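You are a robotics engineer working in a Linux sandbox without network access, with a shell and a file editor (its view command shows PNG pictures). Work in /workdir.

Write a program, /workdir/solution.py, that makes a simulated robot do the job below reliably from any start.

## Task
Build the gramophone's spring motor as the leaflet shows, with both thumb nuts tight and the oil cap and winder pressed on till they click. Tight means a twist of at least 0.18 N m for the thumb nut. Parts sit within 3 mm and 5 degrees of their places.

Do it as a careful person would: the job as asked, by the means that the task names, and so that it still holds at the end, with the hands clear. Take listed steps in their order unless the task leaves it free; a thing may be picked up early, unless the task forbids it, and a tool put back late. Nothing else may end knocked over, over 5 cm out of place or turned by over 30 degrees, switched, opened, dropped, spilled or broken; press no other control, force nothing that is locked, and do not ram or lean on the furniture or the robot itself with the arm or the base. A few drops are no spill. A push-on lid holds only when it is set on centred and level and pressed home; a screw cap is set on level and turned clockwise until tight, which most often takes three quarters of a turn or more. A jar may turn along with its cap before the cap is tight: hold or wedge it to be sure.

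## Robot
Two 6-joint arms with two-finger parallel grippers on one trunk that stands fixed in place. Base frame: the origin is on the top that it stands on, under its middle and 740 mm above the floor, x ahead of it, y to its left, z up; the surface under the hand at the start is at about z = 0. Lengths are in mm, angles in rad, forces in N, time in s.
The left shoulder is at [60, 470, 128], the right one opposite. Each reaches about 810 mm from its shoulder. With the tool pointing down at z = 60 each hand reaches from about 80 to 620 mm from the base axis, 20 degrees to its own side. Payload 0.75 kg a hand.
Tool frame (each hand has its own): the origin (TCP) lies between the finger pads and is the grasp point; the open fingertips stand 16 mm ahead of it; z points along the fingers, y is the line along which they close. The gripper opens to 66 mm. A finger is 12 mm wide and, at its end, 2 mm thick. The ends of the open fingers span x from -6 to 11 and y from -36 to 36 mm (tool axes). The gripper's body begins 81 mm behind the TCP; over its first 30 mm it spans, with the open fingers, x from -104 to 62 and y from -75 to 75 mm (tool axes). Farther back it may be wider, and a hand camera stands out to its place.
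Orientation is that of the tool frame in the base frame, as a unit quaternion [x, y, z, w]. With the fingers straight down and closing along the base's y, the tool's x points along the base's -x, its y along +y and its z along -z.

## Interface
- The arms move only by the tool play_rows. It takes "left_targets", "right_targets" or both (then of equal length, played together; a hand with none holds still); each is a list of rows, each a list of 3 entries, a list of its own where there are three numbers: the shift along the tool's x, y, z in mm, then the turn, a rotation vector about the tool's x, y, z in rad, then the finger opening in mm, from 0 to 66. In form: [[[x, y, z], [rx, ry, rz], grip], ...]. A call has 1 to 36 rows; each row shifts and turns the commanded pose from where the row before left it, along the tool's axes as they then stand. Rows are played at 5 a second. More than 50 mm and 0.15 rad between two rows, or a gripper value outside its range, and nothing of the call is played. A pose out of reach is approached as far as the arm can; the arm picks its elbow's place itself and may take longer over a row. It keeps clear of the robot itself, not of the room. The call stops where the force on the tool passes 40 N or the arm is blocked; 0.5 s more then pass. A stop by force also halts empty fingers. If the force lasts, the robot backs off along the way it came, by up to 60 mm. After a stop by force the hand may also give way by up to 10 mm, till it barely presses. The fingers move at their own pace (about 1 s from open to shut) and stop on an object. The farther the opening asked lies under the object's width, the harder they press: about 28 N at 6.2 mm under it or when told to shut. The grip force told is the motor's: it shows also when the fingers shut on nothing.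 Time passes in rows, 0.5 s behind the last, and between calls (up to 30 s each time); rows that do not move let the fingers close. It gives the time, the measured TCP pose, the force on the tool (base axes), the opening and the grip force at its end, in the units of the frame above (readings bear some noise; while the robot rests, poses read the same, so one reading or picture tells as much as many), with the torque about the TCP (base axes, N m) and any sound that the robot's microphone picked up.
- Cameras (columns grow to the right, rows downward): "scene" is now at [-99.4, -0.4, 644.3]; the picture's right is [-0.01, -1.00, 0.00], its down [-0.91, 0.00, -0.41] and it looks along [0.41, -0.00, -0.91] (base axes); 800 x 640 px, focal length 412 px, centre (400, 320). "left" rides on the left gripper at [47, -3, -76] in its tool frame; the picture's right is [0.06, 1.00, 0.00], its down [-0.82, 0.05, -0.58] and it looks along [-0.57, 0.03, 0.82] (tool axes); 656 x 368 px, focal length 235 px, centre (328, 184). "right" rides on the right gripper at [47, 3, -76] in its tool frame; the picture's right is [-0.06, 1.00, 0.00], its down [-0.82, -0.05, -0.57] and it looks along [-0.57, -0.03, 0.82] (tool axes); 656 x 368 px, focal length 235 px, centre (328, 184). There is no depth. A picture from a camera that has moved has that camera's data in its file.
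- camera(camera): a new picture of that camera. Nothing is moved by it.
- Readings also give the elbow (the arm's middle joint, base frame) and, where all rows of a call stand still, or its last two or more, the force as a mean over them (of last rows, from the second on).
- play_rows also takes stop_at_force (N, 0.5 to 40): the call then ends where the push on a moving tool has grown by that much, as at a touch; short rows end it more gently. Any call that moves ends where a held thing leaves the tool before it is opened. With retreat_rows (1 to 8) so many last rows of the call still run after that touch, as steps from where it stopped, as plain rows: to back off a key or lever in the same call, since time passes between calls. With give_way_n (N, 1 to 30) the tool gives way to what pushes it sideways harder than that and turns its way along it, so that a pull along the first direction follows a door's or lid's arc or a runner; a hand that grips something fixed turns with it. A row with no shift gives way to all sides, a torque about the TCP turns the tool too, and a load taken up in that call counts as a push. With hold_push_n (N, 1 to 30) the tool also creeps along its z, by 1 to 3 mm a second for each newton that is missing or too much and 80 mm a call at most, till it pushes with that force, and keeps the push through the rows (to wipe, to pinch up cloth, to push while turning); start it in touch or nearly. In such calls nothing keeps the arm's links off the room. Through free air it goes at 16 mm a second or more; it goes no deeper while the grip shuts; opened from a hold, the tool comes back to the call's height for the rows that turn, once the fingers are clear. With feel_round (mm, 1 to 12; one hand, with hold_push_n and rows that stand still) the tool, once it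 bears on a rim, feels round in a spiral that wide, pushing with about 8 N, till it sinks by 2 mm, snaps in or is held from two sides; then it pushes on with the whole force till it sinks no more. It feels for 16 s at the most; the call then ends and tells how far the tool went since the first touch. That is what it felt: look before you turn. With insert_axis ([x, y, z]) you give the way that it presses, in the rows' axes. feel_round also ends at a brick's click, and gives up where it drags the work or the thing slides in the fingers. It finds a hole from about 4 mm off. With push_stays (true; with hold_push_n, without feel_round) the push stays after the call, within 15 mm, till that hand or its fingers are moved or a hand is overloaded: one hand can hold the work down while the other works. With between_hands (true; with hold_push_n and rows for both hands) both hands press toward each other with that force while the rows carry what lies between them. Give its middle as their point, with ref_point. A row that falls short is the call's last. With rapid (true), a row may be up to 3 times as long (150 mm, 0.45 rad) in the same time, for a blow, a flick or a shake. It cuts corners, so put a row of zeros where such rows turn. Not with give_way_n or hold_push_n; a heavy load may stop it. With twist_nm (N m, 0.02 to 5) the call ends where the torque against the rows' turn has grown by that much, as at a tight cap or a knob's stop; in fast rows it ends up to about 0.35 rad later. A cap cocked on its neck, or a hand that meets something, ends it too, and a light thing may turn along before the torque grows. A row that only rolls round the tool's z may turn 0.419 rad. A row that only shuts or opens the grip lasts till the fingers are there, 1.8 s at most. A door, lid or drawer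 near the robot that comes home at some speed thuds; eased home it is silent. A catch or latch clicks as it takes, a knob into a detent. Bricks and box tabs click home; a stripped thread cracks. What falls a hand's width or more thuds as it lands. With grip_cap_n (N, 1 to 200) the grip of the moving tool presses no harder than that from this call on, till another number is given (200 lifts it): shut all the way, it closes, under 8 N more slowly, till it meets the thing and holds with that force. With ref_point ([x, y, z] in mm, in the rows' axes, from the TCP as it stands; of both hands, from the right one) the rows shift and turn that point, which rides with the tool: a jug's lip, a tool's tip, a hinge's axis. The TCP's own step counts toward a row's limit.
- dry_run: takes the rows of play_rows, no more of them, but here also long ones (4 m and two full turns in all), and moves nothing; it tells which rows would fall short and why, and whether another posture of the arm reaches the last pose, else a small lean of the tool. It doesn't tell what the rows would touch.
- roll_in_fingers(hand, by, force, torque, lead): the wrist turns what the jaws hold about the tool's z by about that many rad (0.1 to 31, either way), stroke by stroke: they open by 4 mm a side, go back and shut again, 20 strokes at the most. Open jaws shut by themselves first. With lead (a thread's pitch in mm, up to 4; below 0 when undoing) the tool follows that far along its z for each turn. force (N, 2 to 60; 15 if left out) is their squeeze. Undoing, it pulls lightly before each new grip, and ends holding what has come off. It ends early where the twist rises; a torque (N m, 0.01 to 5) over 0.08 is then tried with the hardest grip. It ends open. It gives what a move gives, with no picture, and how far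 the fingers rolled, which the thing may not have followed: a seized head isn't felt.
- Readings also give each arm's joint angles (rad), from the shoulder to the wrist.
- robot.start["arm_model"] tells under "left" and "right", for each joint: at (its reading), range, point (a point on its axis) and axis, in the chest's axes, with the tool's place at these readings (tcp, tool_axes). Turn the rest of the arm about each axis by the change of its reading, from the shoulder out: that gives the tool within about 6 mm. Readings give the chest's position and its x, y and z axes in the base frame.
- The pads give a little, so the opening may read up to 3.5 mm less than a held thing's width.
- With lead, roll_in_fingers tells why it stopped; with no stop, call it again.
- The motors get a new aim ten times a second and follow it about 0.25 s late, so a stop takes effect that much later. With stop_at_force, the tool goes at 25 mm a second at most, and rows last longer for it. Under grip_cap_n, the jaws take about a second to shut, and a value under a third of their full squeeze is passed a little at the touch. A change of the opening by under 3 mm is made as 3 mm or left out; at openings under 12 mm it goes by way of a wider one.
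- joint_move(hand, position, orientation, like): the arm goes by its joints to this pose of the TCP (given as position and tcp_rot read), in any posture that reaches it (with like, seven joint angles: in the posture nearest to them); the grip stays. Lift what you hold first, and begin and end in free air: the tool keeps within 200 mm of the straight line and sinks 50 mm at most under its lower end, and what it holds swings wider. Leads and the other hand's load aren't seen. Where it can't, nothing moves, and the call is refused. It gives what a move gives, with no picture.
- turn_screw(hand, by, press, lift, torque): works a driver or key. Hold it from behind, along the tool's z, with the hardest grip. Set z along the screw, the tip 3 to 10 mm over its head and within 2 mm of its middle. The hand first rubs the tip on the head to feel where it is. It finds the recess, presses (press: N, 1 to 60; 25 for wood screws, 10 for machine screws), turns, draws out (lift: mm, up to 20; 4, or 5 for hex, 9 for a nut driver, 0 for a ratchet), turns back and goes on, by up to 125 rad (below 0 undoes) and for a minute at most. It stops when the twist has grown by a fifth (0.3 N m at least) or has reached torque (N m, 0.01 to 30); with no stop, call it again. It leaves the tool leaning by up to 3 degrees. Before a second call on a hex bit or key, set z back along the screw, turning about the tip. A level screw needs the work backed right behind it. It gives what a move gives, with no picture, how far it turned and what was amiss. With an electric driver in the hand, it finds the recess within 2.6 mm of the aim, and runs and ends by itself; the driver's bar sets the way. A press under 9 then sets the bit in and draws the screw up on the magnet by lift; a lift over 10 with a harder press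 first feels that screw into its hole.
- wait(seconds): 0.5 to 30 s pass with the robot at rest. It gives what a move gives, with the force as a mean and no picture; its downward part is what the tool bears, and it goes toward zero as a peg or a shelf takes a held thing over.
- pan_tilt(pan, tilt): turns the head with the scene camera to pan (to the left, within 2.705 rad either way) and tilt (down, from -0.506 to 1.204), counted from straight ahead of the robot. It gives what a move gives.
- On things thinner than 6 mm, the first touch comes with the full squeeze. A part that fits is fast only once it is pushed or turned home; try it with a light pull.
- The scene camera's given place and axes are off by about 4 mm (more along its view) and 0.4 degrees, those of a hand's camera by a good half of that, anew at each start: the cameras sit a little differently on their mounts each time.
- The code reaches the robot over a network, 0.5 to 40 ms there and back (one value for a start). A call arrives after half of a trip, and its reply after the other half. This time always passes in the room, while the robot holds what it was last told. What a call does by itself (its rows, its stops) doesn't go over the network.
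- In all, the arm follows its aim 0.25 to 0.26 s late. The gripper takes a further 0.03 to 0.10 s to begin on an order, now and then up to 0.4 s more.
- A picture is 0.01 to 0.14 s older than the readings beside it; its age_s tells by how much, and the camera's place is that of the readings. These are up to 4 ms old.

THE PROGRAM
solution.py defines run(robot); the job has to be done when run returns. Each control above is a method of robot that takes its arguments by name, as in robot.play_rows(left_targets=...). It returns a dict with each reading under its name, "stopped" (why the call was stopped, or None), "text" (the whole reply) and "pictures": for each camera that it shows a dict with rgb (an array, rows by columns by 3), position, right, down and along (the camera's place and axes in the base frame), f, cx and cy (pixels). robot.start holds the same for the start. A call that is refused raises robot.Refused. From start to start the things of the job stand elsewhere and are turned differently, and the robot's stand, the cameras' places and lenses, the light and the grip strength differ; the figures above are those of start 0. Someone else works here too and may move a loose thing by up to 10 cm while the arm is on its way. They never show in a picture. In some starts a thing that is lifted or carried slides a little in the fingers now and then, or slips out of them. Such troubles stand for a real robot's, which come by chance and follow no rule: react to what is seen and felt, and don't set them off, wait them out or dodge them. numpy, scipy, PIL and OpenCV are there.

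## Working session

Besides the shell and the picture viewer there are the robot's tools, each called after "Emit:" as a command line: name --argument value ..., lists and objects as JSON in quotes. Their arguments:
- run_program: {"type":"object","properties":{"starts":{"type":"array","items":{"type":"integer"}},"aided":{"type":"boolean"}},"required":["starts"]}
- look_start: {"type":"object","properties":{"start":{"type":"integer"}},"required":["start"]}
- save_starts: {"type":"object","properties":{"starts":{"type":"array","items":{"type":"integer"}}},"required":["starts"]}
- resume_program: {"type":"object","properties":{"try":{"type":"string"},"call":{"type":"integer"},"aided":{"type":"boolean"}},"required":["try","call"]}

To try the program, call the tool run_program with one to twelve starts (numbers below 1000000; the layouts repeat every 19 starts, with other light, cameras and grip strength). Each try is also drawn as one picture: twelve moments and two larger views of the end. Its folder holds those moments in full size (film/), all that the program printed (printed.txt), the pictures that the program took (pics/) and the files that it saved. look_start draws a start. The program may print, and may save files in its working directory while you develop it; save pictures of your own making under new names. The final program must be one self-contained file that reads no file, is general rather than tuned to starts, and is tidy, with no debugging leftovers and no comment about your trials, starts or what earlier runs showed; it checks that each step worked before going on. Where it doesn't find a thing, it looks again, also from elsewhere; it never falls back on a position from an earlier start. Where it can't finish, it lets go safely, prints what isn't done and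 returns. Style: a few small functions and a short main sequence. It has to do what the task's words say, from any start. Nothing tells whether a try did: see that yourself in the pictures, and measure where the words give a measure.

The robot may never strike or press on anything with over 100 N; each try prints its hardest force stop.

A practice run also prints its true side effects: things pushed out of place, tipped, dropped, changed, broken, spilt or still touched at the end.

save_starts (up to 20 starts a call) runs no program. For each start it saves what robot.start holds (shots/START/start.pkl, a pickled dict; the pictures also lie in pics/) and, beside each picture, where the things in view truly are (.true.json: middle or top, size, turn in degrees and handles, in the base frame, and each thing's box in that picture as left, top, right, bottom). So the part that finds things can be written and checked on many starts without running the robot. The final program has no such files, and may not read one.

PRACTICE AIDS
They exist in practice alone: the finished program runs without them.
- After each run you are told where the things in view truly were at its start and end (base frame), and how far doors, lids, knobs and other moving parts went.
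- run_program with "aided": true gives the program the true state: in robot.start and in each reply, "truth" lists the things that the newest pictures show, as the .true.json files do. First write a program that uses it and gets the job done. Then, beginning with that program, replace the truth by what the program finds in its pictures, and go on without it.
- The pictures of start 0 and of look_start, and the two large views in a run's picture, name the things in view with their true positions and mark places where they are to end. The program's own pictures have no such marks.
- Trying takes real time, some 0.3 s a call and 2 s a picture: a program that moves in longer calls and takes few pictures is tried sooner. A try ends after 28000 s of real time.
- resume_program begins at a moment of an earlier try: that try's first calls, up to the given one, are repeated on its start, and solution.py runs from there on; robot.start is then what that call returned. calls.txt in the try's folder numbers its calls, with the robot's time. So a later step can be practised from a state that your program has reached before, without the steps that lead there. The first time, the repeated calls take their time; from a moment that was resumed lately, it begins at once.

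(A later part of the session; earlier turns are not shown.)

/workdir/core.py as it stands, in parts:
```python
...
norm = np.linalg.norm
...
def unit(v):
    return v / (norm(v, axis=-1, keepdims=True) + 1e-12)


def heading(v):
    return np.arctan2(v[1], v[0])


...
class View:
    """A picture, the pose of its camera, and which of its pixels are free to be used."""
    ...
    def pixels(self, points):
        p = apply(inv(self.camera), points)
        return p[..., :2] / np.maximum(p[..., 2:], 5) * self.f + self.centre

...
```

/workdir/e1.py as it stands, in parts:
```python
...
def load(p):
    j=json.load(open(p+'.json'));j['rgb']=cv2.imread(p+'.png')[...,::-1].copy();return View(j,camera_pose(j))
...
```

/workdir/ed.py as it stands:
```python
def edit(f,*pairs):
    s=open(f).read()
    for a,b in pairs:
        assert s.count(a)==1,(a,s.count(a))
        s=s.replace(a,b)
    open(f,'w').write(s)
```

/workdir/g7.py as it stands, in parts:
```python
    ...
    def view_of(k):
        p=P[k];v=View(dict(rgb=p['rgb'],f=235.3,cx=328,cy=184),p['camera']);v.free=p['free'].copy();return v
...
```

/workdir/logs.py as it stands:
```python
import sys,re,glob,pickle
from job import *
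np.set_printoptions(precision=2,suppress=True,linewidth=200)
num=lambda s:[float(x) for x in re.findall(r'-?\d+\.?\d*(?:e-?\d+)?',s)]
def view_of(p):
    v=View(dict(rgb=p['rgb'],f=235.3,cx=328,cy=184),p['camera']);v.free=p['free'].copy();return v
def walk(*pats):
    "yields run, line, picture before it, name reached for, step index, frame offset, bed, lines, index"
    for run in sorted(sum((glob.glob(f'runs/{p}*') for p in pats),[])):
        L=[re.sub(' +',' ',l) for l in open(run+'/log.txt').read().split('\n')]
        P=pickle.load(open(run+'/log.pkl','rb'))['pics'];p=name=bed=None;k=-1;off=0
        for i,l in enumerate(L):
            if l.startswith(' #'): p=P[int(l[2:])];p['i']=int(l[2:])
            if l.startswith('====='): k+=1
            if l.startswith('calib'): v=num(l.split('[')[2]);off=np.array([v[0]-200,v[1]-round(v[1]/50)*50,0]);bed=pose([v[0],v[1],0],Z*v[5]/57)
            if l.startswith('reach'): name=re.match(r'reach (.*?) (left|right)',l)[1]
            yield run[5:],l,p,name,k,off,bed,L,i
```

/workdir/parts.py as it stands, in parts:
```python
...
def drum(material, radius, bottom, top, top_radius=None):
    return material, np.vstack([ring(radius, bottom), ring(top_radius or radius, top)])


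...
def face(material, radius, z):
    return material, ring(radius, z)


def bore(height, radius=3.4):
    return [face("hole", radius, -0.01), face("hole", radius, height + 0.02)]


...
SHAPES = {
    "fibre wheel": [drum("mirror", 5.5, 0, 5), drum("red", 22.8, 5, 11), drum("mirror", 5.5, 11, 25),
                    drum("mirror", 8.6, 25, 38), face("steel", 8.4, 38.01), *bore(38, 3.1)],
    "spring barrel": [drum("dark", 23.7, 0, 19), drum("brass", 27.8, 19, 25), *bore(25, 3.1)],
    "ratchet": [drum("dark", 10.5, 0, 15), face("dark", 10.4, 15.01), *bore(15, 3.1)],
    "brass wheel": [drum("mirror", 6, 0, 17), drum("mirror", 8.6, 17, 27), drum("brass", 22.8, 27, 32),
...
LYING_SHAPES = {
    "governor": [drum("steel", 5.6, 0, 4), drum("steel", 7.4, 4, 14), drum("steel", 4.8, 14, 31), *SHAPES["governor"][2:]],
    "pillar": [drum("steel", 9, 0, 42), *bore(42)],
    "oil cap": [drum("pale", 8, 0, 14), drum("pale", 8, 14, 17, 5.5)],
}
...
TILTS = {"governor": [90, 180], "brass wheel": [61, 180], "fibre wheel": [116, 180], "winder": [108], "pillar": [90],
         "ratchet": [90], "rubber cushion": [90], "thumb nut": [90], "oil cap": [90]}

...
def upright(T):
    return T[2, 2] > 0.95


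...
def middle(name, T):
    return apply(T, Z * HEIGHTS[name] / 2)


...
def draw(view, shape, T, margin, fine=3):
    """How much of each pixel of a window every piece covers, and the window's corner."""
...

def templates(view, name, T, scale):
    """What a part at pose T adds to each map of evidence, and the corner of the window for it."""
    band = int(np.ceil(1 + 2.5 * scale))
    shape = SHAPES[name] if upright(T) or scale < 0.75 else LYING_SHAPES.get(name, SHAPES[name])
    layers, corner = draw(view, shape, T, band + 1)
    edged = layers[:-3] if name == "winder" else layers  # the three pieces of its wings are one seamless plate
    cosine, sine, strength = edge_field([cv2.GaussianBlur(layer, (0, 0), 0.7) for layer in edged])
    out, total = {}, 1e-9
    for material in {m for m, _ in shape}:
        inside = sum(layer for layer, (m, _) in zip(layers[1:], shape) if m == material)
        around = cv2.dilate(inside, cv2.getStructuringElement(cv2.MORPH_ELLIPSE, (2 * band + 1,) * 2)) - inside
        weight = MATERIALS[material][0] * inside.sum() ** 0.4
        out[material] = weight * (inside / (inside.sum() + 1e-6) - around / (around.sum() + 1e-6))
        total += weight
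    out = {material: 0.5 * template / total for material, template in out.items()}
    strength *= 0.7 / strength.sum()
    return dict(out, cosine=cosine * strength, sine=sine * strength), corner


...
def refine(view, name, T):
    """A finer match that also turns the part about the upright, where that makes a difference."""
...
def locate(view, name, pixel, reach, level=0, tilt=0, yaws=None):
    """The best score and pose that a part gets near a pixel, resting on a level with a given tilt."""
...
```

```bash
cd /workdir && sed -n 420,966p job.py
```

```text
    seen = sight(arm, thing, 8)
    tool, thing = following(tool, thing, seen), seen
    arm.settle(tool @ pose(-Z * 32), PAD, lateral=2, vertical=5)
    low = apply(tool, PAD)[2] < 9
    arm.move(moved(tool, Z * 4 * low), step=10)
    if low:
        lift = feel_table(arm)
        if abs(lift) > 6:
            raise Setback(f"the fingers met something beside the {thing.name}")
        tool = moved(tool, Z * lift)
    soft = thing.name == "rubber cushion"
    for _ in range(4):
        arm.settle(tool, PAD, lateral=0.8 if soft else 1.0, vertical=1.2)
        seen = sight(arm, thing, 6)
        tool, thing = following(tool, thing, seen), seen
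        if norm(gap(arm.pose, tool)[:2]) < (1.2 if soft else 2):
            break
    hold = min((inv(arm.pose) @ T for T in either_end_up(thing.name, thing.pose)), key=lambda hold: hold[2, 2])
    height, width = grip_of(thing.name, hold)
    arm.set_grip(0, 18 if soft else 200)
    note('closed', arm.opening, arm.reply[arm.side + '_finger_force'], width, hold[:3, 3])  #dev
    if abs(arm.opening - width) > (4 if soft else 2):
        arm.set_grip(opening_for(thing.name, hold))
        raise Setback(f"the fingers didn't get the {thing.name}")
    arm.held, arm.hold, arm.width = thing.name, squared(hold, height, thing), arm.opening
    arm.rest = resting(thing.name, np.zeros(3), tilt_to_set_down(thing, arm.hold), 0)


def tilt_to_set_down(thing, hold):
    """The tilt in degrees at which a part was found; for a squat one on its side, one from which it falls on its foot."""
    if upright(thing.pose):
        return 0
    if thing.name in SIDE_GRIPS or endwise(hold):
        return np.degrees(np.arccos(thing.pose[2, 2]))
    return np.degrees(np.arccos(-hold[2, 2])) - 40


def squared(hold, height, thing):
    """A part's pose in the hand once the fingers have centred it and set its axis square to them."""
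    if endwise(hold):
        return moved(hold, -Y * apply(hold, Z * height)[1])
    axis, point = unit(hold[:3, 2] * [1, 0, 1]), apply(hold, Z * height) * [1, 0, 1]
    across = np.cross(Y, axis) if upright(thing.pose) else Y
    across = across * np.sign(across @ hold[:3, 0] or 1)
    T = pose(point - axis * height)
    T[:3, :3] = np.c_[across, np.cross(axis, across), axis]
    return T


def pick_up(bench, thing, takers, failed):
    """Takes a thing from the table, planning anew if it doesn't lie as it seemed to. Gives the arm that holds it."""
    for _ in range(4):
        arm, planned = reach_for(bench, thing, bench.arms, takers, failed)
        failed.append(planned)
        before, thing = thing, inspect(bench, arm, thing)
        tool = following(planned, before, thing)
        alike = thing.pose[:3, 2] @ before.pose[:3, 2] > 0.96 and norm(gap(tool, planned)[3:]) < 0.3
        if alike and room_for(thing, tool, bench.obstacles(thing)):
            bench.forget(thing)
            close_on(arm, thing, tool)
            failed.pop()
            bench.rise(arm, 40)
            check_hold(arm)
            return arm
        failed.pop()
        bench.rise(arm)
    raise Setback(f"the {thing.name} doesn't look the same from two sides")


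def holds(arm):
    return bool(arm.held and abs(arm.opening - arm.width) < 2.5)


def check_hold(arm):
    if not holds(arm):
        raise Setback(f"the {arm.held} slipped out of the fingers")


def let_go(bench, arm):
    arm.held = None
    arm.set_grip(arm.opening + 16)
    bench.rise(arm, 30)


def present(bench, giver):
    """Holds a part that was taken lying upright before the other hand, if possible where there is room to back off."""
    maps, backed_off = bench.obstacles(), hand_points(giver.opening) - Z * 60
    tools = [pose(place, Z * (heading(place - giver.shoulder) + skew - heading(giver.hold[2, :2]))) @ inv(giver.hold)
             for place in MEETING_PLACES * [1, -giver.sign, 1] for skew in giver.sign * np.array([0.35, -0.35, 0, 0.7, -0.7])]
    for tool in sorted(tools, key=lambda tool: not clearance(maps, apply(tool, backed_off))):
        if bench.go(giver, tool, tool @ pose(-Z * 60)):
            giver.settle(tool, lateral=5, vertical=5)
            giver.sync()
            return check_hold(giver)
    raise Setback("the hands can't meet")


def hand_over(bench, giver, takers):
    """Has the other hand take a part that was taken lying from above. Gives that hand's arm."""
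    taker = bench.other(giver)
    bench.park(taker)
    present(bench, giver)
    fingers = np.vstack([hand_points(giver.opening) + shift for shift in (0, 2 * X, 3 * Z)])
    thing = Thing(giver.held, giver.pose @ giver.hold, 1)
    _, tool = reach_for(bench, thing, [taker], takers, others=apply(giver.pose, fingers))
    giver.sync()
    check_hold(giver)
    note('giver', (giver.pose @ giver.hold)[:3, 3] - thing.pose[:3, 3])  #dev
    seen = sight(taker, thing._replace(pose=giver.pose @ giver.hold), 15)
    close_on(taker, seen, following(tool, thing, seen))
    giver.read(taker.reply); note('giver', (giver.pose @ giver.hold)[:3, 3] - thing.pose[:3, 3], true_hold(taker))  #dev
    giver.held = None
    giver.set_grip(giver.opening + 20)
    giver.move(giver.pose @ pose(-Z * 60), step=15)
    bench.park(giver)
    check_hold(taker)
    return taker


def resting_places(bench, arm, takers, avoid):
    """Poses in which the held part can be set down on the table for one of the takers, the best first."""
    maps, hand = bench.obstacles(), hand_points(min(66, arm.opening + 16))
    free = cv2.distanceTransform(np.uint8(maps[0] < 0), cv2.DIST_L2, 5) * CELL
    spots = [spot for spot in GRID[::5, ::5].reshape(-1, 3) if 100 < spot[0] < 350 and abs(spot[1]) < 300
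             and norm(spot - avoid) > 80 and any(within_reach(taker, hand_down(spot, 0)) for taker in takers)]
    spots.sort(key=lambda spot: (norm(spot - bench.bed[:3, 3]) + abs(spot[1])) / 15 - min(free[cells(spot)], 45))
    for spot in spots:
        for turn in (0, 0.5, -0.5, 1, -1, 1.3, -1.3, 1.57, -1.57, 1.9, -1.9, 2.3, -2.3):
            T = pose(spot, Z * (heading(spot - arm.shoulder) + turn - yaw_of(arm.rest @ inv(arm.hold)))) @ arm.rest
            tool = T @ inv(arm.hold)
            if within_reach(arm, tool) and clearance(maps, apply(T, skin(arm.held))) > 3 and clearance(maps, apply(tool, hand)) > 2:
                settled = T if arm.held in SIDE_GRIPS or upright(T) else pose(spot)
                for _, later in ranked_grasps(Thing(arm.held, settled, 1), takers, takers, maps)[:1]:
                    if fit_to_mount(inv(later) @ settled) or fit_to_hand_over(arm.held, inv(later) @ settled):
                        yield T


def set_aside(bench, arm, takers, avoid=np.zeros(3)):
    """Sets the held part down on the table, where one of the takers can get it."""
    for T in resting_places(bench, arm, takers, avoid):
        thing, tool = Thing(arm.held, T, 1), T @ inv(arm.hold)
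        if bench.go(arm, moved(tool, Z * 25), tool):
            note('set aside', arm.held, T[:3, 3])  #dev
            check_hold(arm)
            arm.settle(moved(tool, Z * 12), lateral=4, vertical=4)
            arm.move(moved(tool, -Z * 5), step=4)
            note('   down', (arm.pose @ arm.hold)[:3, 3], arm.force)  #dev
            arm.sync()
            bench.forget(thing)
            bench.loose.append(thing)
            return let_go(bench, arm)
    raise Setback(f"there is no room to set the {arm.held} down")


def empty_hand(bench, arm):
    """Brings a hand to rest with nothing left in it."""
    arm.sync()
    if holds(arm):
        bench.rise(arm, 30)
        set_aside(bench, arm, bench.arms)
    else:
        arm.held = None
        arm.set_grip(max(arm.grip, arm.opening + 12))
        hemmed_in = arm.pose[2, 3] < TRAVEL_HEIGHT - 10 or norm(gap(arm.pose, bench.other(arm).pose)[:3]) < 70
        bench.rise(arm, 30 * hemmed_in)
    bench.park(arm)


def empty_hands(bench):
    """Brings both hands to rest: an empty one first, unless the other is in its way."""
    first, second = sorted(bench.arms, key=holds)
    try:
        empty_hand(bench, first)
    except Setback:
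        empty_hand(bench, second)
        empty_hand(bench, first)
    else:
        empty_hand(bench, second)


# ---------------------------------------------------------------- mounting

def true_hold(arm):  #dev
    m = middle(arm.held, arm.pose @ arm.hold)  #dev
    ts = [t for t in PICS[-1]['truth'] or [] if t['name'] == arm.held]  #dev
    return min([(np.round(t['centre'] - m).tolist(), t['tilt']) for t in ts], key=lambda e: norm(e[0]), default=None)  #dev
def where(tag, arm, post):  #dev
    note(tag, gap(post, arm.pose @ arm.hold) * [1, 1, 1, 57, 57, 57], 'F', arm.force, arm.opening)  #dev
def over(arm, post, z):
    """The tool's pose that has the held part on the axis of a post, with its underside at height z."""
    return moved(post, Z * z) @ inv(arm.hold)


def height_of(arm):
    return (arm.pose @ arm.hold)[2, 3]


def go_over(bench, arm, step):
    """Brings the hand over a step's post, fingers across the row. Gives the pose of the post's foot."""
    yaws = [np.pi / 2] if step.name == "motor bridge" else [np.pi / 2, -np.pi / 2]
    for post in sorted((bench.seat(step, yaw, 0) for yaw in yaws), key=lambda post: -arm.sign * over(arm, post, 0)[1, 0]):
        if bench.go(arm, over(arm, post, POSTS[step.post, 2] + 14), over(arm, post, step.seat)):
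            return post
    raise Setback("there is no way to the post")


def sight_post(bench, view, step, post):
    """The pose of a post's foot as a hand's camera has it."""
    bed, found = bench.fit_bed(view, [4, 4, 3, 0.01, 0.01, 0.02])
    shift = apply(bed, POSTS[step.post]) - apply(bench.bed, POSTS[step.post])
    note('bed', found, shift, np.degrees(gap(bench.bed, bed)[5]))  #dev
    if found < 0.5:
        raise Setback("the motor bed isn't where it was seen")
    return moved(post, shift * [1, 1, 0], Z * gap(bench.bed, bed)[5])


def line_up(bench, arm, step):
    """Carries the held part over its post and sights both. Gives the poses of the post's foot and of the part in the hand."""
    post = go_over(bench, arm, step)
    check_hold(arm)
    view = arm.look()
    score, T = relocate(view, step.name, arm.pose @ arm.hold, 8)
    note('in hand', score, twist_of(inv(arm.pose) @ T @ inv(arm.hold)) * [1, 1, 1, 57, 57, 57], true_hold(arm))  #dev
    seen = inv(arm.pose) @ T if score > (0.3 if step.name == "motor bridge" else 0.4) else arm.hold
    if step.name == "rubber cushion" and (score < 0.43 or not -3 < gap(arm.hold, seen)[0] < 2.4):
        raise Setback("it has shifted in the fingers")
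    # A small part's slide along the fingers looks the same as one across them, so it is met halfway.
    arm.hold = seen if step.name == "motor bridge" else moved(arm.hold, X * gap(arm.hold, seen)[0] / 2)
    view.hide(silhouette(view, apply(T, CLOUDS[step.name]))[:, 0])
    return sight_post(bench, view, step, post), seen


def revisit(bench, arm, step):
    """Brings an empty hand back over a step's post. Gives the pose of the post's foot."""
    arm.hold = inv(hand_down(Z * TOP_GRIPS[step.name][0], 0) @ pose(-PAD))
    arm.grip = opening_for(step.name, arm.hold)
    post = go_over(bench, arm, step)
    return sight_post(bench, arm.look(), step, post)


def on_axis(arm, post):
    return norm(gap(post, arm.pose @ arm.hold)[:2]) < 7


def feel_way(arm, post):
    """Has a part that is held up on its post feel round for the way down."""
    arm.push(4, 0.4, feel_round=5)
    arm.sync()
    check_hold(arm)
    if not on_axis(arm, post):
        raise Setback(f"the {arm.held} slid off its post")


def check_in_hand(arm, seen):
    """Checks that the held part hasn't been pushed aside or tipped in the fingers since it was seen there."""
    score, T = relocate(arm.look(), arm.held, arm.pose @ arm.hold, 8)
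    note('on axis', arm.held, score, (inv(arm.pose) @ T - seen)[:2, 3], true_hold(arm))  #dev
    if score > 0.45 and norm(gap(seen, inv(arm.pose) @ T)[:2]) > (1.3 if arm.held == "rubber cushion" else 3.5):
        arm.hold = moved(arm.hold, X * gap(arm.hold, inv(arm.pose) @ T)[0])
        raise Setback(f"the {arm.held} was pushed aside by its post")


def thread(arm, post, top):
    """Gets the post's tip into the held part's hole."""
    depth = 3 if arm.held == "thumb nut" else 6
    for _ in range(2):
        arm.move(over(arm, post, top + 4), step=5)
        arm.settle(over(arm, post, top + 4), arm.hold[:3, 3])
        where('near', arm, post)  #dev
        arm.sink(height_of(arm) - top + 9)
        where('sunk', arm, post)  #dev
        if height_of(arm) > top - max(depth, 5):
            feel_way(arm, post)
            where('felt', arm, post)  #dev
        if height_of(arm) < top - depth:
            return
    raise Setback(f"the {arm.held} doesn't go onto its post")


def lower(arm, post, seat):
    """Lowers the held part along its post in stages, feeling for the way where it is held up."""
    for _ in range(6):
        goal = max(height_of(arm) - 25, seat - 3)
        arm.move(over(arm, post, goal), step=8)
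        where('lowered', arm, post)  #dev
        if height_of(arm) > goal + 7:
            arm.sync()
            feel_way(arm, post)
        elif goal < seat:
            break
    arm.sync()


def press(bench, arm, forces):
    """Presses down harder and harder until something snaps."""
    for force in forces:
        if not bench.snapped():
            arm.push(force, 2.4)
    arm.sync()


def put_on(bench, arm, step):
    """Puts the held part on its post and lets go of it. Gives the pose of the post's foot."""
    post, seen = line_up(bench, arm, step)
    thread(arm, post, POSTS[step.post, 2])
    check_in_hand(arm, seen)
    try:
        if step.name != "thumb nut":
            lower(arm, post, step.seat)
        if step.name in PRESS_POINTS:
            press(bench, arm, (14, 22, 30))
    except Setback:
        if on_axis(arm, post):
            let_go(bench, arm)
        raise
    let_go(bench, arm)
    return post


def on_post(view, step, post):
    """Whether a close picture shows a step's part on its post."""
    seat = moved(post, Z * step.seat)
    score, T = refine(view, step.name, match(view, step.name, seat, 5)[1])
    note('mounted', step.name, score, gap(seat, T)[:2], [(t['centre'], t['tilt']) for t in PICS[-1]['truth'] or [] if t['name'] == step.name and norm(t['centre'] - seat[:3, 3]) < 60])  #dev
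    return score > LEAST_SCORES.get(step.name, 0.22) and norm(gap(seat, T)[:2]) < 7


def regrip(arm, post, height, force):
    """Winds the open hand back and takes the nut anew, with the wrist's axis on the post and the fingertips at a height."""
    width = TOP_GRIPS["thumb nut"][1]
    arm.set_grip(width + 10)
    arm.roll(arm.sign * arm.aim[5] - STROKE / 2)
    tool = hand_down(apply(post, Z * (height + 16)), yaw_of(arm.pose))
    if arm.pose[2, 3] > tool[2, 3] + 10:
        arm.move(moved(tool, Z * 22))
        arm.settle(moved(tool, Z * 22), PAD * Z, lateral=1.5, vertical=4)
        arm.move(tool, step=8)
    arm.settle(tool, PAD * Z, lateral=0.8, vertical=2)
    arm.set_grip(0, force)
    if abs(arm.opening - width) > 2.5:
        raise Setback("the fingers didn't get the thumb nut")


def tighten(arm, post, seat):
    """Runs a nut down its thread with a light grip, then draws it tight in small steps with a firm one."""
    torques = [0]
    for stroke in range(14):
        regrip(arm, post, seat + max(3, 5 - stroke), 12)
        if not arm.roll(STROKE, twist_nm=0.08):
            note('   free', arm.torque)  #dev
            continue
        regrip(arm, post, seat + 3, 200)
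        width = arm.opening
        for _ in range(10):
            arm.roll(0.09)
            torques.append(arm.torque)
            if np.mean(sorted(torques)[-2:]) > NUT_TORQUE:
                note('   twist', stroke, torques, arm.opening, gap(post, arm.pose)[:3])  #dev
                return
            if arm.opening < width - 0.7:  # the fingers are rolling off the nut
                break
    raise Setback("it doesn't get tight")


def press_with_tips(bench, arm, step, post):
    """Presses a part home with the tips of the shut fingers."""
    tip = hand_down(apply(post, Z * (step.seat + PRESS_POINTS[step.name])), yaw_of(arm.pose)) @ pose([-4, 0, -16])
    arm.set_grip(0)
    arm.move(moved(tip, Z * 14), step=10)
    arm.settle(moved(tip, Z * 8), PAD)
    press(bench, arm, (5, 20, 30))
    if not bench.snapped():
        raise Setback("it doesn't click")


def make_fast(bench, arm, step, post):
    """Tightens a nut, or presses on what hasn't clicked yet."""
    if step.name == "thumb nut":
        tighten(arm, post, step.seat)
        let_go(bench, arm)
    elif step.name in PRESS_POINTS and not bench.snapped():
        press_with_tips(bench, arm, step, post)
        bench.rise(arm, 30)


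# ---------------------------------------------------------------- the job

def calibrate(bench):
    """Calibrates both arms and their cameras by looking at the bed from many sides."""
    calibration = Calibration(bench.arms, bench.bed)
    for arm in bench.arms:
        nearer = 0.6 * max(0, -arm.sign * bench.bed[1, 3])
        for x, y, z, yaw, pitch in BED_VIEWS:
            place = bench.bed[:3, 3] + [x, arm.sign * (y + nearer), z]
            if bench.go(arm, hand_down(place, arm.sign * yaw) @ pose(turn=-Y * pitch)):
                calibration.add(arm)
                bench.rise(arm)
        bench.park(arm)
    calibration.polish()
    calibration.polish()
    note('calib', [calibration.count(a) for a in bench.arms], np.std(calibration.misses(calibration.x)), twist_of(calibration.bed) * [1, 1, 1, 57, 57, 57])  #dev
    if min(calibration.count(arm) for arm in bench.arms) < 4:
        raise Setback("the hands' cameras can't make out the motor bed")
    return calibration.bed


def prepare(bench):
    """Finds the bed, and calibrates both arms and all three cameras by it."""
    for arm in bench.arms:
        arm.sync()
        bench.park(arm)
        arm.find_fingers()
    view = bench.overview()
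    view.camera = true_camera(view, bench.arms)
    for arm in bench.arms:
        arm.elbow_room = table_edge(view, arm.sign) - abs(arm.shoulder[1]) - 55
    bench.bed = find_bed(view)[1]
    seen, _ = bench.fit_bed(view, [5, 5, 2, 0.002, 0.002, 0.01])
    bench.bed = calibrate(bench)
    correction = bench.bed @ inv(seen)
    bench.scene_camera, bench.feet = correction @ view.camera, [apply(correction, foot) for foot in bench.feet]
    note('scene', gap(seen, bench.bed) * [1, 1, 1, 57, 57, 57])  #dev


def peer_at(bench, spot):
    """Has the nearer hand's camera take stock of the parts around a spot on the table."""
    for arm in sorted(bench.arms, key=lambda arm: norm(spot - arm.shoulder)):
        arm.grip = 66.0
        for yaw in heading(spot - arm.shoulder) + np.array([0, 0.8, -0.8, 1.6, -1.6]):
            tool = hand_down(spot + Z * 170, yaw) @ pose(turn=Y * 0.25)
            if bench.go(arm, moved(tool, pose(turn=Z * yaw)[:3, 0] * -40)):
                view = arm.look()
                view.maps = evidence(view)
                found = [ranked for ranked in bench.spot_parts(view, doubt=0.05) if ranked[0].score > 0.42]
                note('peer', spot, [(r[0].name, r[0].pose[:3, 3].round(), round(r[0].score, 2)) for r in found], [t['centre'] for t in PICS[-1]['truth'] or [] if t['name'] == STEPS[len(bench.mounted)].name])  #dev
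                bench.close_ups = found + bench.close_ups
                bench.glimpses = [t for t in find_bridge(view, bench.fixed, bench.levels) if t.score > 0.45]
                bench.park(arm)
                return [thing.name for thing in [ranked[0] for ranked in found] + bench.glimpses]
    return []


def find(bench, step):
    """The loose part for a step; None if it is hidden. What the scene camera doesn't show, the hands' cameras search for."""
    def candidates():
        bench.survey()
        return [thing for thing in bench.loose if thing.name == step.name and thing.score > 0.33]

    def preference(thing):
        """First one that lies in the way on the bridge, then one that is seen clearly, then one on the post's side."""
        return thing.pose[2, 3] > BRIDGE_TOP - 2, thing.pose[1, 3] * np.sign(POSTS[step.post, 1]) + 2000 * min(thing.score, 0.5)

    things = candidates()
    if not things:
        doubtful = [thing.pose[:3, 3] * [1, 1, 0] for thing in bench.unknown + bench.loose if 0.25 < thing.score < 0.5]
        any(step.name in peer_at(bench, spot) for spot in doubtful[:3] + list(SEARCH_SPOTS))
        things = candidates()
    return max(things, key=preference, default=None)


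def move_away(bench, things):
    """Sets the first of the things that a hand can get at down elsewhere."""
    for thing in things:
        try:
            arm = pick_up(bench, thing, bench.arms, [])
        except NoRoom:
            continue
        bench.shifted.append(thing.name)
        return set_aside(bench, arm, bench.arms, avoid=thing.pose[:3, 3])
    bench.close_ups, bench.shifted = [], []
    raise Setback("it can't be seen or got at")


def fetch(bench, step, failed):
    """Gets a step's part into a hand that can mount it and gives that arm; None if this took it only a stage further."""
    thing, takers = find(bench, step), bench.arms_for(step)
    others = [other for other in bench.loose if other is not thing and other.name in SMALL_PARTS and other.score > 0.33]
    if thing is None:
        others = [other for other in others if other.name not in bench.shifted]
        return move_away(bench, sorted(others, key=lambda other: -np.prod(np.ptp(CLOUDS[other.name], axis=0))))
    try:
        arm = pick_up(bench, thing, takers, failed)
    except NoRoom:
        note('NO ROOM', thing.name, thing.pose[:3, 3], thing.score)  #dev
        if thing.score < 0.5 and thing.name in SMALL_PARTS and not bench.seen_close(thing):
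            bench.rule_out(thing)
            peer_at(bench, thing.pose[:3, 3] * [1, 1, 0])
            return None
        return move_away(bench, sorted((o for o in others if distance(o, thing) < 130), key=lambda o: distance(o, thing)))
    if fit_to_hand_over(arm.held, arm.hold):
        arm = hand_over(bench, arm, takers)
    if arm in takers and fit_to_mount(arm.hold):
        return arm
    return set_aside(bench, arm, takers)


def carry_out(bench, step):
    """Fetches a step's part, mounts it and makes it fast. After a setback it takes stock and goes on from there."""
    failed, mounter, trouble = [], None, None
    for arm in bench.arms:
        arm.sounds = ""
    for _ in range(20):
        try:
            if trouble:
                empty_hands(bench)
            if mounter:
                bench.survey()
                post = revisit(bench, mounter, step)
            else:
                mounter = fetch(bench, step, failed)
                if not mounter:
                    continue
                post = put_on(bench, mounter, step)
            view = mounter.look()
            if not on_post(view, step, post):
                bench.search_bed(view, step.name)
                mounter = None
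                raise Setback("it isn't on its post")
            make_fast(bench, mounter, step, post)
            bench.mounted.append(Thing(step.name, moved(post, Z * step.seat), 1))
            return
        except Setback as setback:
            note('SETBACK', setback)  #dev
            print(f"Setback with the {step.name}: {setback}")
            trouble = setback
    raise Setback(f"{step.name} on post {step.post + 1}: {trouble or 'it never got into the right hand'}")


def withdraw(bench):
    """Sets down whatever is still held and takes both hands clear."""
    try:
        empty_hands(bench)
    except (Setback, bench.robot.Refused) as trouble:
        print("The hands aren't at rest:", trouble)


def run(robot):
    bench = Bench(robot)
    try:
        prepare(bench)
        for step in STEPS:
            carry_out(bench, step)
        print("The spring motor is built.")
    except (Setback, robot.Refused) as trouble:
        print("Stopped:", trouble)
        print("Not done:", ", ".join(f"{step.name} on post {step.post + 1}" for step in STEPS[len(bench.mounted):]))
    withdraw(bench)
```

```bash
cd /workdir && sed -n 96,150p job.py; cat stub.py; cat i9.py; cat il.py; cat i6.py
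```

```text
    """Height on the part, the hand's yaw and lean, and how far that is from the plainest way, for a part at pose T."""
    if upright(T):
        yaws = heading(T[:3, 0]) + np.arange(0, 6.2, np.pi if name in ("winder", "motor bridge") else np.pi / 12)
        return [(TOP_GRIPS[name][0], yaw, lean, 2 * abs(lean) + 2 * bool(lean)) for yaw in yaws for lean in LEANS]
    if not has_heading(name, T):
        return [(SIDE_GRIPS[name][0], yaw, -lean, 1 - lean) for yaw in np.arange(0, 6.2, np.pi / 12) for lean in (0.95, 0.87, 0.78)]
    axis, slope = T[:3, 2], np.arcsin(T[2, 2])
    # A tall part is taken from its foot's side, to leave room for the other hand; a squat one from its top's, to be tipped up.
    (height, _), side, best_lean = (SIDE_GRIPS[name], 1, 0.2) if name in SIDE_GRIPS else (TOP_GRIPS[name], -1, 0.4)
    ways = [(height, heading(way * axis) + skew, way * (slope + side * lean), 4 * abs(skew) + abs(lean - best_lean) - way)
            for way in (1, -1) for skew in (0, -0.15, 0.15, -0.3, 0.3) for lean in (0, 0.15, 0.3, 0.5)]
    if abs(slope) < 0.1:  # by its other end, or by both, a hemmed-in part can at least be moved into the open
        ways += [(height, heading(axis) + turn + flip, lean, 12 + abs(lean)) for flip in (0, np.pi) for lean in LEANS
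                 for height, turn in ((TOP_GRIPS[name][0], 0), (HEIGHTS[name] / 2, np.pi / 2))]
    return ways


def end_for_end(name, T):
    return T @ pose(Z * HEIGHTS[name], X * np.pi)


def either_end_up(name, T):
    """Pose T; for a lying squat part whose ends are alike, also the same pose end for end."""
    return [T, end_for_end(name, T)] if name in REVERSIBLE and name not in SIDE_GRIPS and not upright(T) else [T]


def grasps(name, T):
    """Tool poses that take a part at pose T, each with how far it is from the plainest grasp."""
    pad = PAD * [0.4, 1, 1] if name == "thumb nut" else PAD
    for part in either_end_up(name, T):
        for height, yaw, lean, cost in ways_to_take(name, part):
            yield hand_down(apply(part, Z * height), yaw) @ pose(turn=-Y * lean) @ pose(-pad), cost


class Bench:
    """The robot's two arms and what is known of the table before them."""

    def __init__(self, robot):
        self.robot = robot
        self.arms = [Arm(robot, side) for side in ("left", "right")]
        self.fixed = np.zeros(GRID.shape[:2], np.float32)
        self.levels, self.feet = self.fixed, robot_feet(self.arms)
        self.bed, self.leaflet, self.scene_camera = None, None, None
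        self.mounted, self.loose, self.unknown = [], [], []
        self.close_ups, self.glimpses, self.shifted = [], [], []

    def other(self, arm):
        return self.arms[arm is self.arms[0]]

    def snapped(self):
        return any("snap" in arm.sounds for arm in self.arms)

    def obstacles(self, without=None, points=np.zeros((0, 3))):
        """Maps of the height of everything on the table, grown by ever wider margins."""
        things = self.mounted + [thing for thing in self.loose + self.unknown if thing is not without]
import sys,os,pickle,time,traceback; sys.path.insert(0,'/workdir')
from job import *
np.set_printoptions(precision=1, suppress=True, linewidth=200)
class Proxy:
    def __init__(s,r,n=0): s.r,s.n,s.start,s.Refused=r,n,r.start,r.Refused
    def __getattr__(s,k):
        def f(**a):
            s.n+=1;return getattr(s.r,k)(**a)
        return f
def attach(b,r):
    b.robot=r
    for a in b.arms: a.robot=r
def dump(b,r):
    attach(b,None)
    for a in b.arms: a.reply=None
    pickle.dump(b,open(f'state{len(b.mounted)}_{r.n}.pkl','wb'));attach(b,r)
def run(robot):
    r=Proxy(robot)
    try:
        if robot.start['t']>1:
            path,*k=open('/workdir/resume.txt').read().split();b=pickle.load(open('/workdir/'+path,'rb'));r.n=int(k[1] if k[1:] else path.split('_')[-1][:-4]);attach(b,r)
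            if k: b.mounted=[Thing(s.name,b.seat(s,np.pi/2,s.seat),1) for s in STEPS[:int(k[0])]];b.close_ups=[]
            for a in b.arms: a.read(robot.start);a.sync();a.grip=max(a.opening,30);a.held=None
            if os.path.exists('/workdir/hook.py'): exec(open('/workdir/hook.py').read(),dict(globals(),b=b,r=r,dump=dump))
        else: b=Bench(r);prepare(b)
        for step in STEPS[len(b.mounted):int(open("/workdir/upto.txt").read())]:
            dump(b,r);note('=====',step.name,step.post,r.n);carry_out(b,step)
        for a in b.arms: b.park(a)
        dump(b,r)
    except Exception: print(traceback.format_exc()[-250:]);note(traceback.format_exc())
    finally:
        pickle.dump(dict(pics=PICS),open('log.pkl','wb'));open('log.txt','w').write('\n'.join(LOG))
from logs import *
import job
run='runs/062_start192';L=open(run+'/log.txt').read().split('\n');P=pickle.load(open(run+'/log.pkl','rb'))['pics']
c=np.array(num([l for l in L if l.startswith('centre')][0]));tags=[l for l in L if l.startswith('view')]
name='turntable hub'
def tile(w,T,px,tag):
    x,y=np.int32(px);im=cv2.resize(np.ascontiguousarray(w.rgb[max(y-33,0):y+33,x-33:x+33]),(198,198),interpolation=cv2.INTER_CUBIC);im=np.uint8(255*(im/255.)**.8)
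    im2=im.copy()
    for _,p in SHAPES[name]:
        q=(w.pixels(apply(T,p))-[x-33,max(y-33,0)]+.5)*3-.5;cv2.polylines(im2,[cv2.convexHull(np.int32(q))],True,(255,0,0),1)
    cv2.putText(im,tag,(2,14),0,.45,(0,0,255),1)
    return np.vstack([im,im2])
if __name__=='__main__':
  out=[]
  for p,tag in zip(P,tags):
    w=view_of(p);s,T=refine(w,name,locate(w,name,w.pixels(c),12,0,int(sys.argv[1]))[1]);out.append(tile(w,T,w.pixels(c),f'{tag[5:]} {s:.2f} {np.degrees(heading(T[:3,2])):.0f}'))
  while len(out)%7: out.append(out[0]*0)
  cv2.imwrite('w/m.png',np.vstack([np.hstack(out[i:i+7]) for i in range(0,len(out),7)])[...,::-1])
import pickle,glob,json,sys
from job import *
np.set_printoptions(precision=2,suppress=True,linewidth=200)
cv2.setNumThreads(1)
def data(): return pickle.load(open('/workdir/w/insp.pkl','rb'))
def vw(d):
    p=d['pic'];v=View(dict(rgb=p['rgb'],f=235.3,cx=328,cy=184),p['camera']);v.free=np.unpackbits(p['free']).reshape(368,656);return v
def raw(run,i):
    f=glob.glob(f'/workdir/runs/{run}/pics/{i:03d}_*.png')[0];j=json.load(open(f[:-4]+'.json'));j['rgb']=cv2.imread(f)[...,::-1].copy()
    v=View(j,camera_pose(j));return v
from il import *
A=[d for d in data() if d['tilt'] is not None and d['centre'][2]<60]
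from collections import defaultdict
G=defaultdict(list)
for d in A: G[d['name'],d['tilt']>20].append(d)
S=[d for g in G.values() for d in g[::max(1,len(g)//int(sys.argv[1]))]]
def job(d):
    w=vw(d);w.maps=evidence(w);k=[s.name for s in STEPS].index(d['name'])
    names=sorted({s.name for s in STEPS[k:]}&set(SMALL_PARTS));lv=np.full(GRID.shape[:2],12. if 10<d['v'][2]<14 and d['tilt']<20 else 0.,np.float32)
    r=identify(w,w.pixels(d['centre']),16,lv,names,0.04)
    tilt=lambda t:np.degrees(np.arccos(np.clip(t.pose[2,2],-1,1)))
    ok=lambda t:t.name==d['name'] and (abs(tilt(t)-d['tilt'])<25 or d['name']=='rubber cushion' and upright(t.pose))
    own=max([t.score for t in r if ok(t)]+[0]);o=next(t for t in r if not ok(t))
    return d['name'],d['tilt']>20,round(own,2),round(own-o.score,2),o.name[:6]+str(int(tilt(o))),d['run'],d['i']
from multiprocessing import Pool
R=Pool(2).map(job,S,1)
for key in G:
    r=[x for x in R if x[:2]==key];r.sort(key=lambda x:x[3])
    print(key,len(r),'own min/med',min(x[2] for x in r),np.median([x[2] for x in r]).round(2),[(float(x[3]),*x[4:]) for x in r[:2]])
```

```bash
cd /workdir && cat dev.py; ls runs/062_start192 | head -30; cat runs/062_start192/printed.txt | cut -c1-250 | head -30
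```

```text
import numpy as np, cv2, pickle
from scipy.spatial.transform import Rotation as Rot
np.set_printoptions(precision=2, suppress=True, linewidth=200)
DOWN = np.diag([-1.0, 1.0, -1.0])
def rz(a): return Rot.from_euler('z', a, degrees=True).as_matrix()
def ry(a): return Rot.from_euler('y', a, degrees=True).as_matrix()
def rx(a): return Rot.from_euler('x', a, degrees=True).as_matrix()
class Dev:
    def __init__(s, robot):
        s.r = robot; s.last = robot.start; s.grip = {'left': 66, 'right': 66}; s.log=[]
    def pose(s, h):
        return np.array(s.last[h+'_position']), Rot.from_quat(s.last[h+'_tcp_rot']).as_matrix()
    def rows(s, p0, R0, p1, R1, g, step=40, astep=0.14):
        rv = Rot.from_matrix(R0.T @ R1).as_rotvec()
        n = max(1, int(np.ceil(max(np.linalg.norm(p1-p0)/step, np.linalg.norm(rv)/astep))))
        out=[]; R=R0.copy()
        for i in range(n):
            out.append([list(map(float,R.T@(p1-p0)/n)), list(map(float,rv/n)), float(g)])
            R = R @ Rot.from_rotvec(rv/n).as_matrix()
        return out
    def go(s, h, p, R=None, g=None, step=40, **kw):
        p0,R0 = s.pose(h)
        if R is None: R=R0
        if g is not None: s.grip[h]=g
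        rows = s.rows(p0,R0,np.array(p,float),R,s.grip[h],step)
        for i in range(0,len(rows),36):
            s.last = s.r.play_rows(**{h+'_targets': rows[i:i+36]}, **kw)
        p2,R2 = s.pose(h)
        print(h,'go',np.array(p),'err',p2-p,np.degrees(Rot.from_matrix(R2@R.T).as_rotvec()),'F',s.last[h+'_contact_force'],'stopped',s.last['stopped'],'t',s.last['t'])
        return s.last
calls.txt
film
film.png
log.pkl
log.txt
pics
printed.txt
scene.pkl
solution.py
'): exec(open('/workdir/hook.py').read(),dict(globals(),b=b,r=r,dump=dump))
                                           ~~~~^^^^^^^^^^^^^^^^^^^^^^^^^^^^^^^^^^^^^^^^^^^^^^^^^^^^^^^^^^^^^^^^^^^
  File "<string>", line 13, in <module>
core.Setback: done
```

```bash
cd /workdir && python3 i9.py 137 && cat runs/062_start192/log.txt | cut -c1-250 | head -30
```

```text
hub {'name': 'turntable hub', 'centre': [335.0, 150.0, 11.0], 'size': [30.0, 30.0, 17.0], 'yaw': -75.0, 'tilt': 137, 'foot_top_z': [-9.0, 31.0]}
centre [338.6 147.6  11. ]
view 0.0 0 70
   #0
view 1.05 0 70
   #1
view 1.05 -0.82 70
   #2
view 2.09 0 70
   #3
view 2.09 -0.82 70
   #4
view 3.14 0 70
   #5
view 3.14 -0.82 70
   #6
view 4.19 0 70
   #7
view 4.19 -0.82 70
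   #8
view 5.24 0 70
   #9
view 0.3 0.25 160
   #10
view -1.5 0.25 160
   #11
Traceback (most recent call last):
  File "solution.py", line 24, in run
    if os.path.exists('/workdir/hook.py'): exec(open('/workdir/hook.py').read(),dict(globals(),b=b,r=r,dump=dump))
                                           ~~~~^^^^^^^^^^^^^^^^^^^^^^^^^^^^^^^^^^^^^^^^^^^^^^^^^^^^^^^^^^^^^^^^^^^
```

View /workdir/w/m.png

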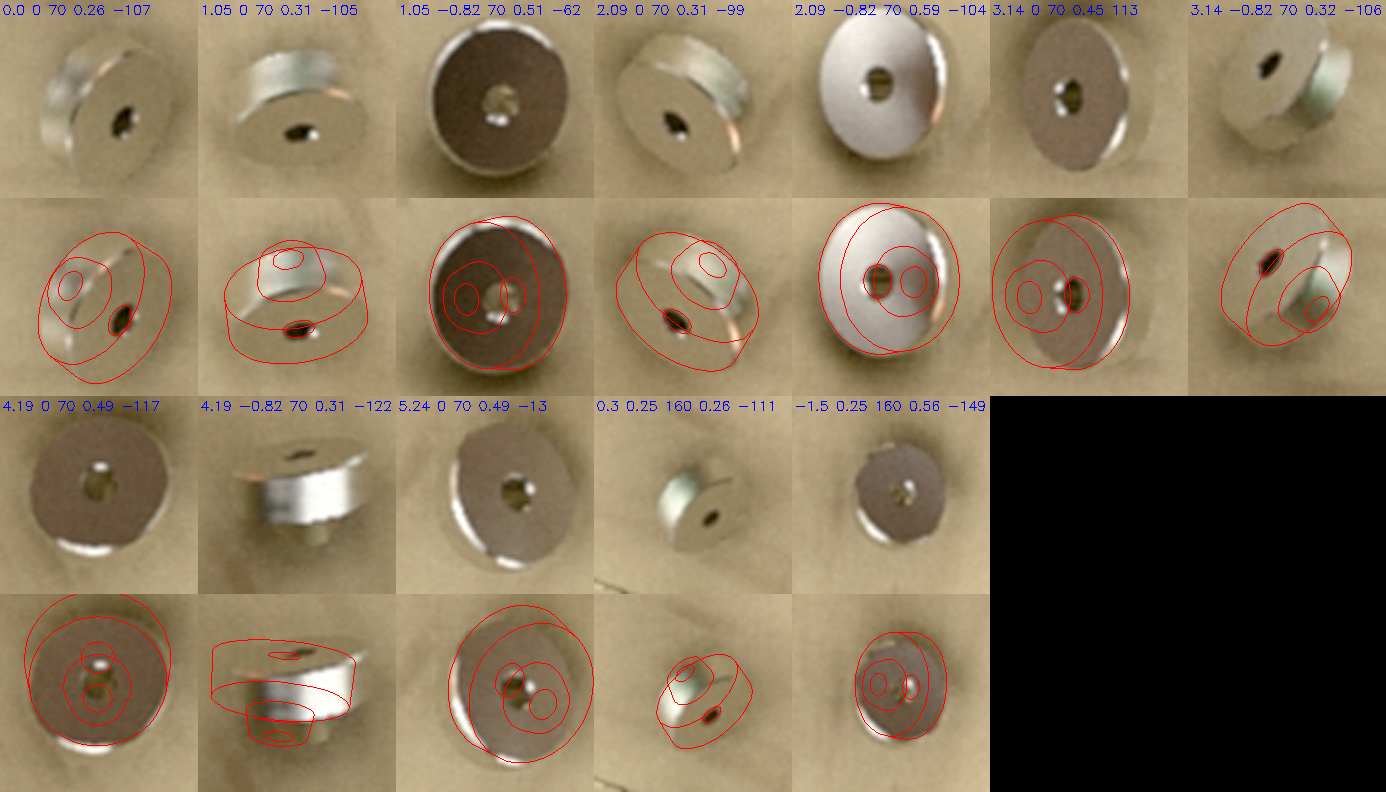

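```bash
cd /workdir && cat > j1.py <<'EOF'
from i9 import *
import parts
base=SHAPES[name]
def arc(half,r=15.05):
    a=np.linspace(-half,half,9)
    return np.vstack([np.c_[r*np.sin(a),r*np.cos(a),0*a+z] for z in (0.1,9.1)])
V={'base':base,
 'face':base+[face('mirror',14.5,-0.005)],
 'band':[drum('mirror',15,0,9),('steel',arc(0.8)),base[2],face('mirror',14.5,-0.005),face('hole',3.4,-0.01)],
 'bandT':[drum('table',15,0,9),('steel',arc(0.8)),face('table',14.5,-0.005),face('hole',3.4,-0.01)],
 'only':[('steel',arc(0.8)),face('mirror',15,0),face('hole',3.4,-0.01)],
 'only1':[('steel',arc(1.0)),face('mirror',15,0),face('hole',3.4,-0.01)],
 'onlyT':[('steel',arc(0.9)),face('table',15,0),face('hole',3.4,-0.01)],
 'onlyM':[('mirror',arc(0.9)),face('mirror',15,0),face('hole',3.4,-0.01)],
}
W=[view_of(p) for p in P]
for k,sh in V.items():
    LYING_SHAPES[name]=sh;row=[]
    for w in W:
        s,T=refine(w,name,locate(w,name,w.pixels(c),12,0,137)[1])
        row.append(f'{s:.2f}/{(np.degrees(heading(T[:3,2]))+105+180)%360-180:4.0f}/{norm((middle(name,T)-c)[:2]):.0f}')
    print(f'{k:6}',' '.join(row))
EOF
python3 j1.py
```

```text
base   0.26/  -2/2 0.31/  -0/1 0.51/  43/2 0.31/   6/2 0.59/   1/4 0.45/-142/9 0.32/  -1/4 0.49/ -12/4 0.31/ -17/4 0.49/  92/7 0.26/  -6/1 0.56/ -44/3
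face   0.25/  21/3 0.33/   4/1 0.55/   4/2 0.30/   5/1 0.59/   1/4 0.45/-149/9 0.33/   1/4 0.46/ -47/4 0.31/ -13/3 0.46/  89/7 0.28/  -0/1 0.50/  -6/1
band   0.24/  21/3 0.33/  -4/1 0.54/  -2/2 0.29/   8/2 0.57/   4/4 0.43/-145/9 0.32/   2/4 0.44/ -53/4 0.33/   3/1 0.44/  65/6 0.28/   1/1 0.49/  -3/1
bandT  0.33/ -14/1 0.41/  -6/1 0.39/-108/2 0.41/   1/1 0.45/  96/8 0.38/-152/9 0.37/   4/4 0.27/ -17/4 0.34/  -1/2 0.32/   8/2 0.35/  -6/1 0.30/   1/1
only   0.26/  -2/2 0.39/  -6/1 0.54/  12/2 0.36/   6/1 0.53/  39/6 0.32/  42/4 0.31/  -5/3 0.41/ -50/4 0.49/   1/1 0.40/  25/3 0.36/   1/0 0.46/   1/1
only1  0.26/  12/2 0.38/   9/2 0.53/   9/2 0.35/   9/2 0.53/  39/6 0.35/  49/5 0.31/  -3/4 0.40/ -47/4 0.46/   4/1 0.41/  22/4 0.32/   4/0 0.46/  12/2
onlyT  0.36/   6/2 0.50/   5/1 0.46/  18/2 0.45/   9/2 0.46/  35/6 0.31/  45/5 0.37/  -2/4 0.36/ -47/3 0.57/   2/0 0.37/  21/3 0.41/   2/0 0.42/ -47/3
onlyM  0.25/   4/2 0.36/   4/1 0.55/  15/2 0.32/   8/2 0.62/  -2/4 0.43/-119/9 0.35/  -3/3 0.47/ -50/4 0.39/   1/0 0.46/  18/3 0.31/   1/0 0.50/   6/1
```

```bash
cd /workdir && cp parts.py bak/parts_c12a.py && cp job.py bak/job_c12a.py && cp room.py bak/room_c12a.py && python3 - <<'EOF'
from ed import edit
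edit('parts.py',
('''def templates(view, name, T, scale):
    """What a part at pose T adds to each map of evidence, and the corner of the window for it."""
    band = int(np.ceil(1 + 2.5 * scale))
    shape = SHAPES[name] if upright(T) or scale < 0.75 else LYING_SHAPES.get(name, SHAPES[name])
    layers, corner = draw(view, shape, T, band + 1)
''','''def looks(view, name, T, scale):
    """The shape that a part shows. A hub that lies on its boss is all mirror, and unseen where it mirrors the table."""
    if name == "turntable hub" and T[2, 2] < -0.5:
        ray, rim = unit(T[:3, 3] - view.camera[:3, 3]), drum("steel", 15, 0, 9)[1]
        mirrored = ray - 2 * (ray @ T[:3, 2]) * T[:3, 2]
        return [("steel", rim[rim[:, 1] > 9]), face("mirror" if mirrored[2] > 0 else "table", 15, 0), bore(17)[0]]
    return SHAPES[name] if upright(T) or scale < 0.75 else LYING_SHAPES.get(name, SHAPES[name])


def templates(view, name, T, scale):
    """What a part at pose T adds to each map of evidence, and the corner of the window for it."""
    band, shape = int(np.ceil(1 + 2.5 * scale)), looks(view, name, T, scale)
    layers, corner = draw(view, shape, T, band + 1)
'''),
('"thumb nut": [90], "oil cap": [90]}','"thumb nut": [90], "oil cap": [90], "turntable hub": [137]}'))
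EOF
cat > j2.py <<'EOF'
from i9 import *
W=[view_of(p) for p in P]
rgb,f,cam,truth=pickle.load(open(run+'/scene.pkl','rb'));W.append(View(dict(rgb=rgb,f=f,cx=400,cy=320),cam));tags.append('view scene')
for w,tag in zip(W,tags):
    row=[]
    for n,tilt in [(name,137),(name,0),(name,180),(name,90),('oil cap',0),('oil cap',90)]:
        s,T=refine(w,n,locate(w,n,w.pixels(c),16,0,tilt)[1])
        row.append(f'{n[:3]}{tilt}:{s:.2f}'+(f'/{(np.degrees(heading(T[:3,2]))+105+180)%360-180:4.0f}/{norm((middle(name,T)-c)[:2]):.0f}' if tilt==137 else ''))
    print(f'{tag:20}',' '.join(row))
EOF
python3 j2.py; grep -n "def circle" -A6 core.py
```

```text
view 0.0 0 70        tur137:0.36/   3/2 tur0:0.15 tur180:0.19 tur90:0.24 oil0:0.14 oil90:0.22
view 1.05 0 70       tur137:0.51/   4/1 tur0:0.22 tur180:0.19 tur90:0.20 oil0:0.18 oil90:0.18
view 1.05 -0.82 70   tur137:0.54/  14/2 tur0:0.33 tur180:0.46 tur90:0.48 oil0:0.18 oil90:0.21
view 2.09 0 70       tur137:0.45/   6/1 tur0:0.20 tur180:0.21 tur90:0.17 oil0:0.24 oil90:0.26
view 2.09 -0.82 70   tur137:0.53/  40/6 tur0:0.33 tur180:0.44 tur90:0.41 oil0:0.22 oil90:0.26
view 3.14 0 70       tur137:0.34/-122/9 tur0:0.29 tur180:0.33 tur90:0.30 oil0:0.18 oil90:0.26
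view 3.14 -0.82 70   tur137:0.37/  -6/3 tur0:0.14 tur180:0.17 tur90:0.20 oil0:0.16 oil90:0.36
view 4.19 0 70       tur137:0.41/ -47/4 tur0:0.39 tur180:0.47 tur90:0.36 oil0:0.15 oil90:0.15
view 4.19 -0.82 70   tur137:0.58/   4/1 tur0:0.15 tur180:0.20 tur90:0.31 oil0:0.25 oil90:0.35
view 5.24 0 70       tur137:0.40/  21/3 tur0:0.32 tur180:0.52 tur90:0.37 oil0:0.14 oil90:0.28
view 0.3 0.25 160    tur137:0.42/   4/0 tur0:0.20 tur180:0.18 tur90:0.19 oil0:0.25 oil90:0.28
view -1.5 0.25 160   tur137:0.46/   1/1 tur0:0.38 tur180:0.48 tur90:0.50 oil0:0.16 oil90:0.21
view scene           tur137:0.39/ -73/8 tur0:0.21 tur180:0.28 tur90:0.41 oil0:0.20 oil90:0.29
111:def circle(centre, radius, polarity):
112-    a = np.linspace(0, 2 * np.pi, int(np.clip(radius * 4, 20, 64)), endpoint=False)
113-    c, s = np.cos(a), np.sin(a)
114-    return np.c_[centre + radius * np.c_[c, s, 0 * a], -s, c, 0 * a, polarity + 0 * a]
115-
116-
117-def corners(x0, x1, y0, y1, z):
```

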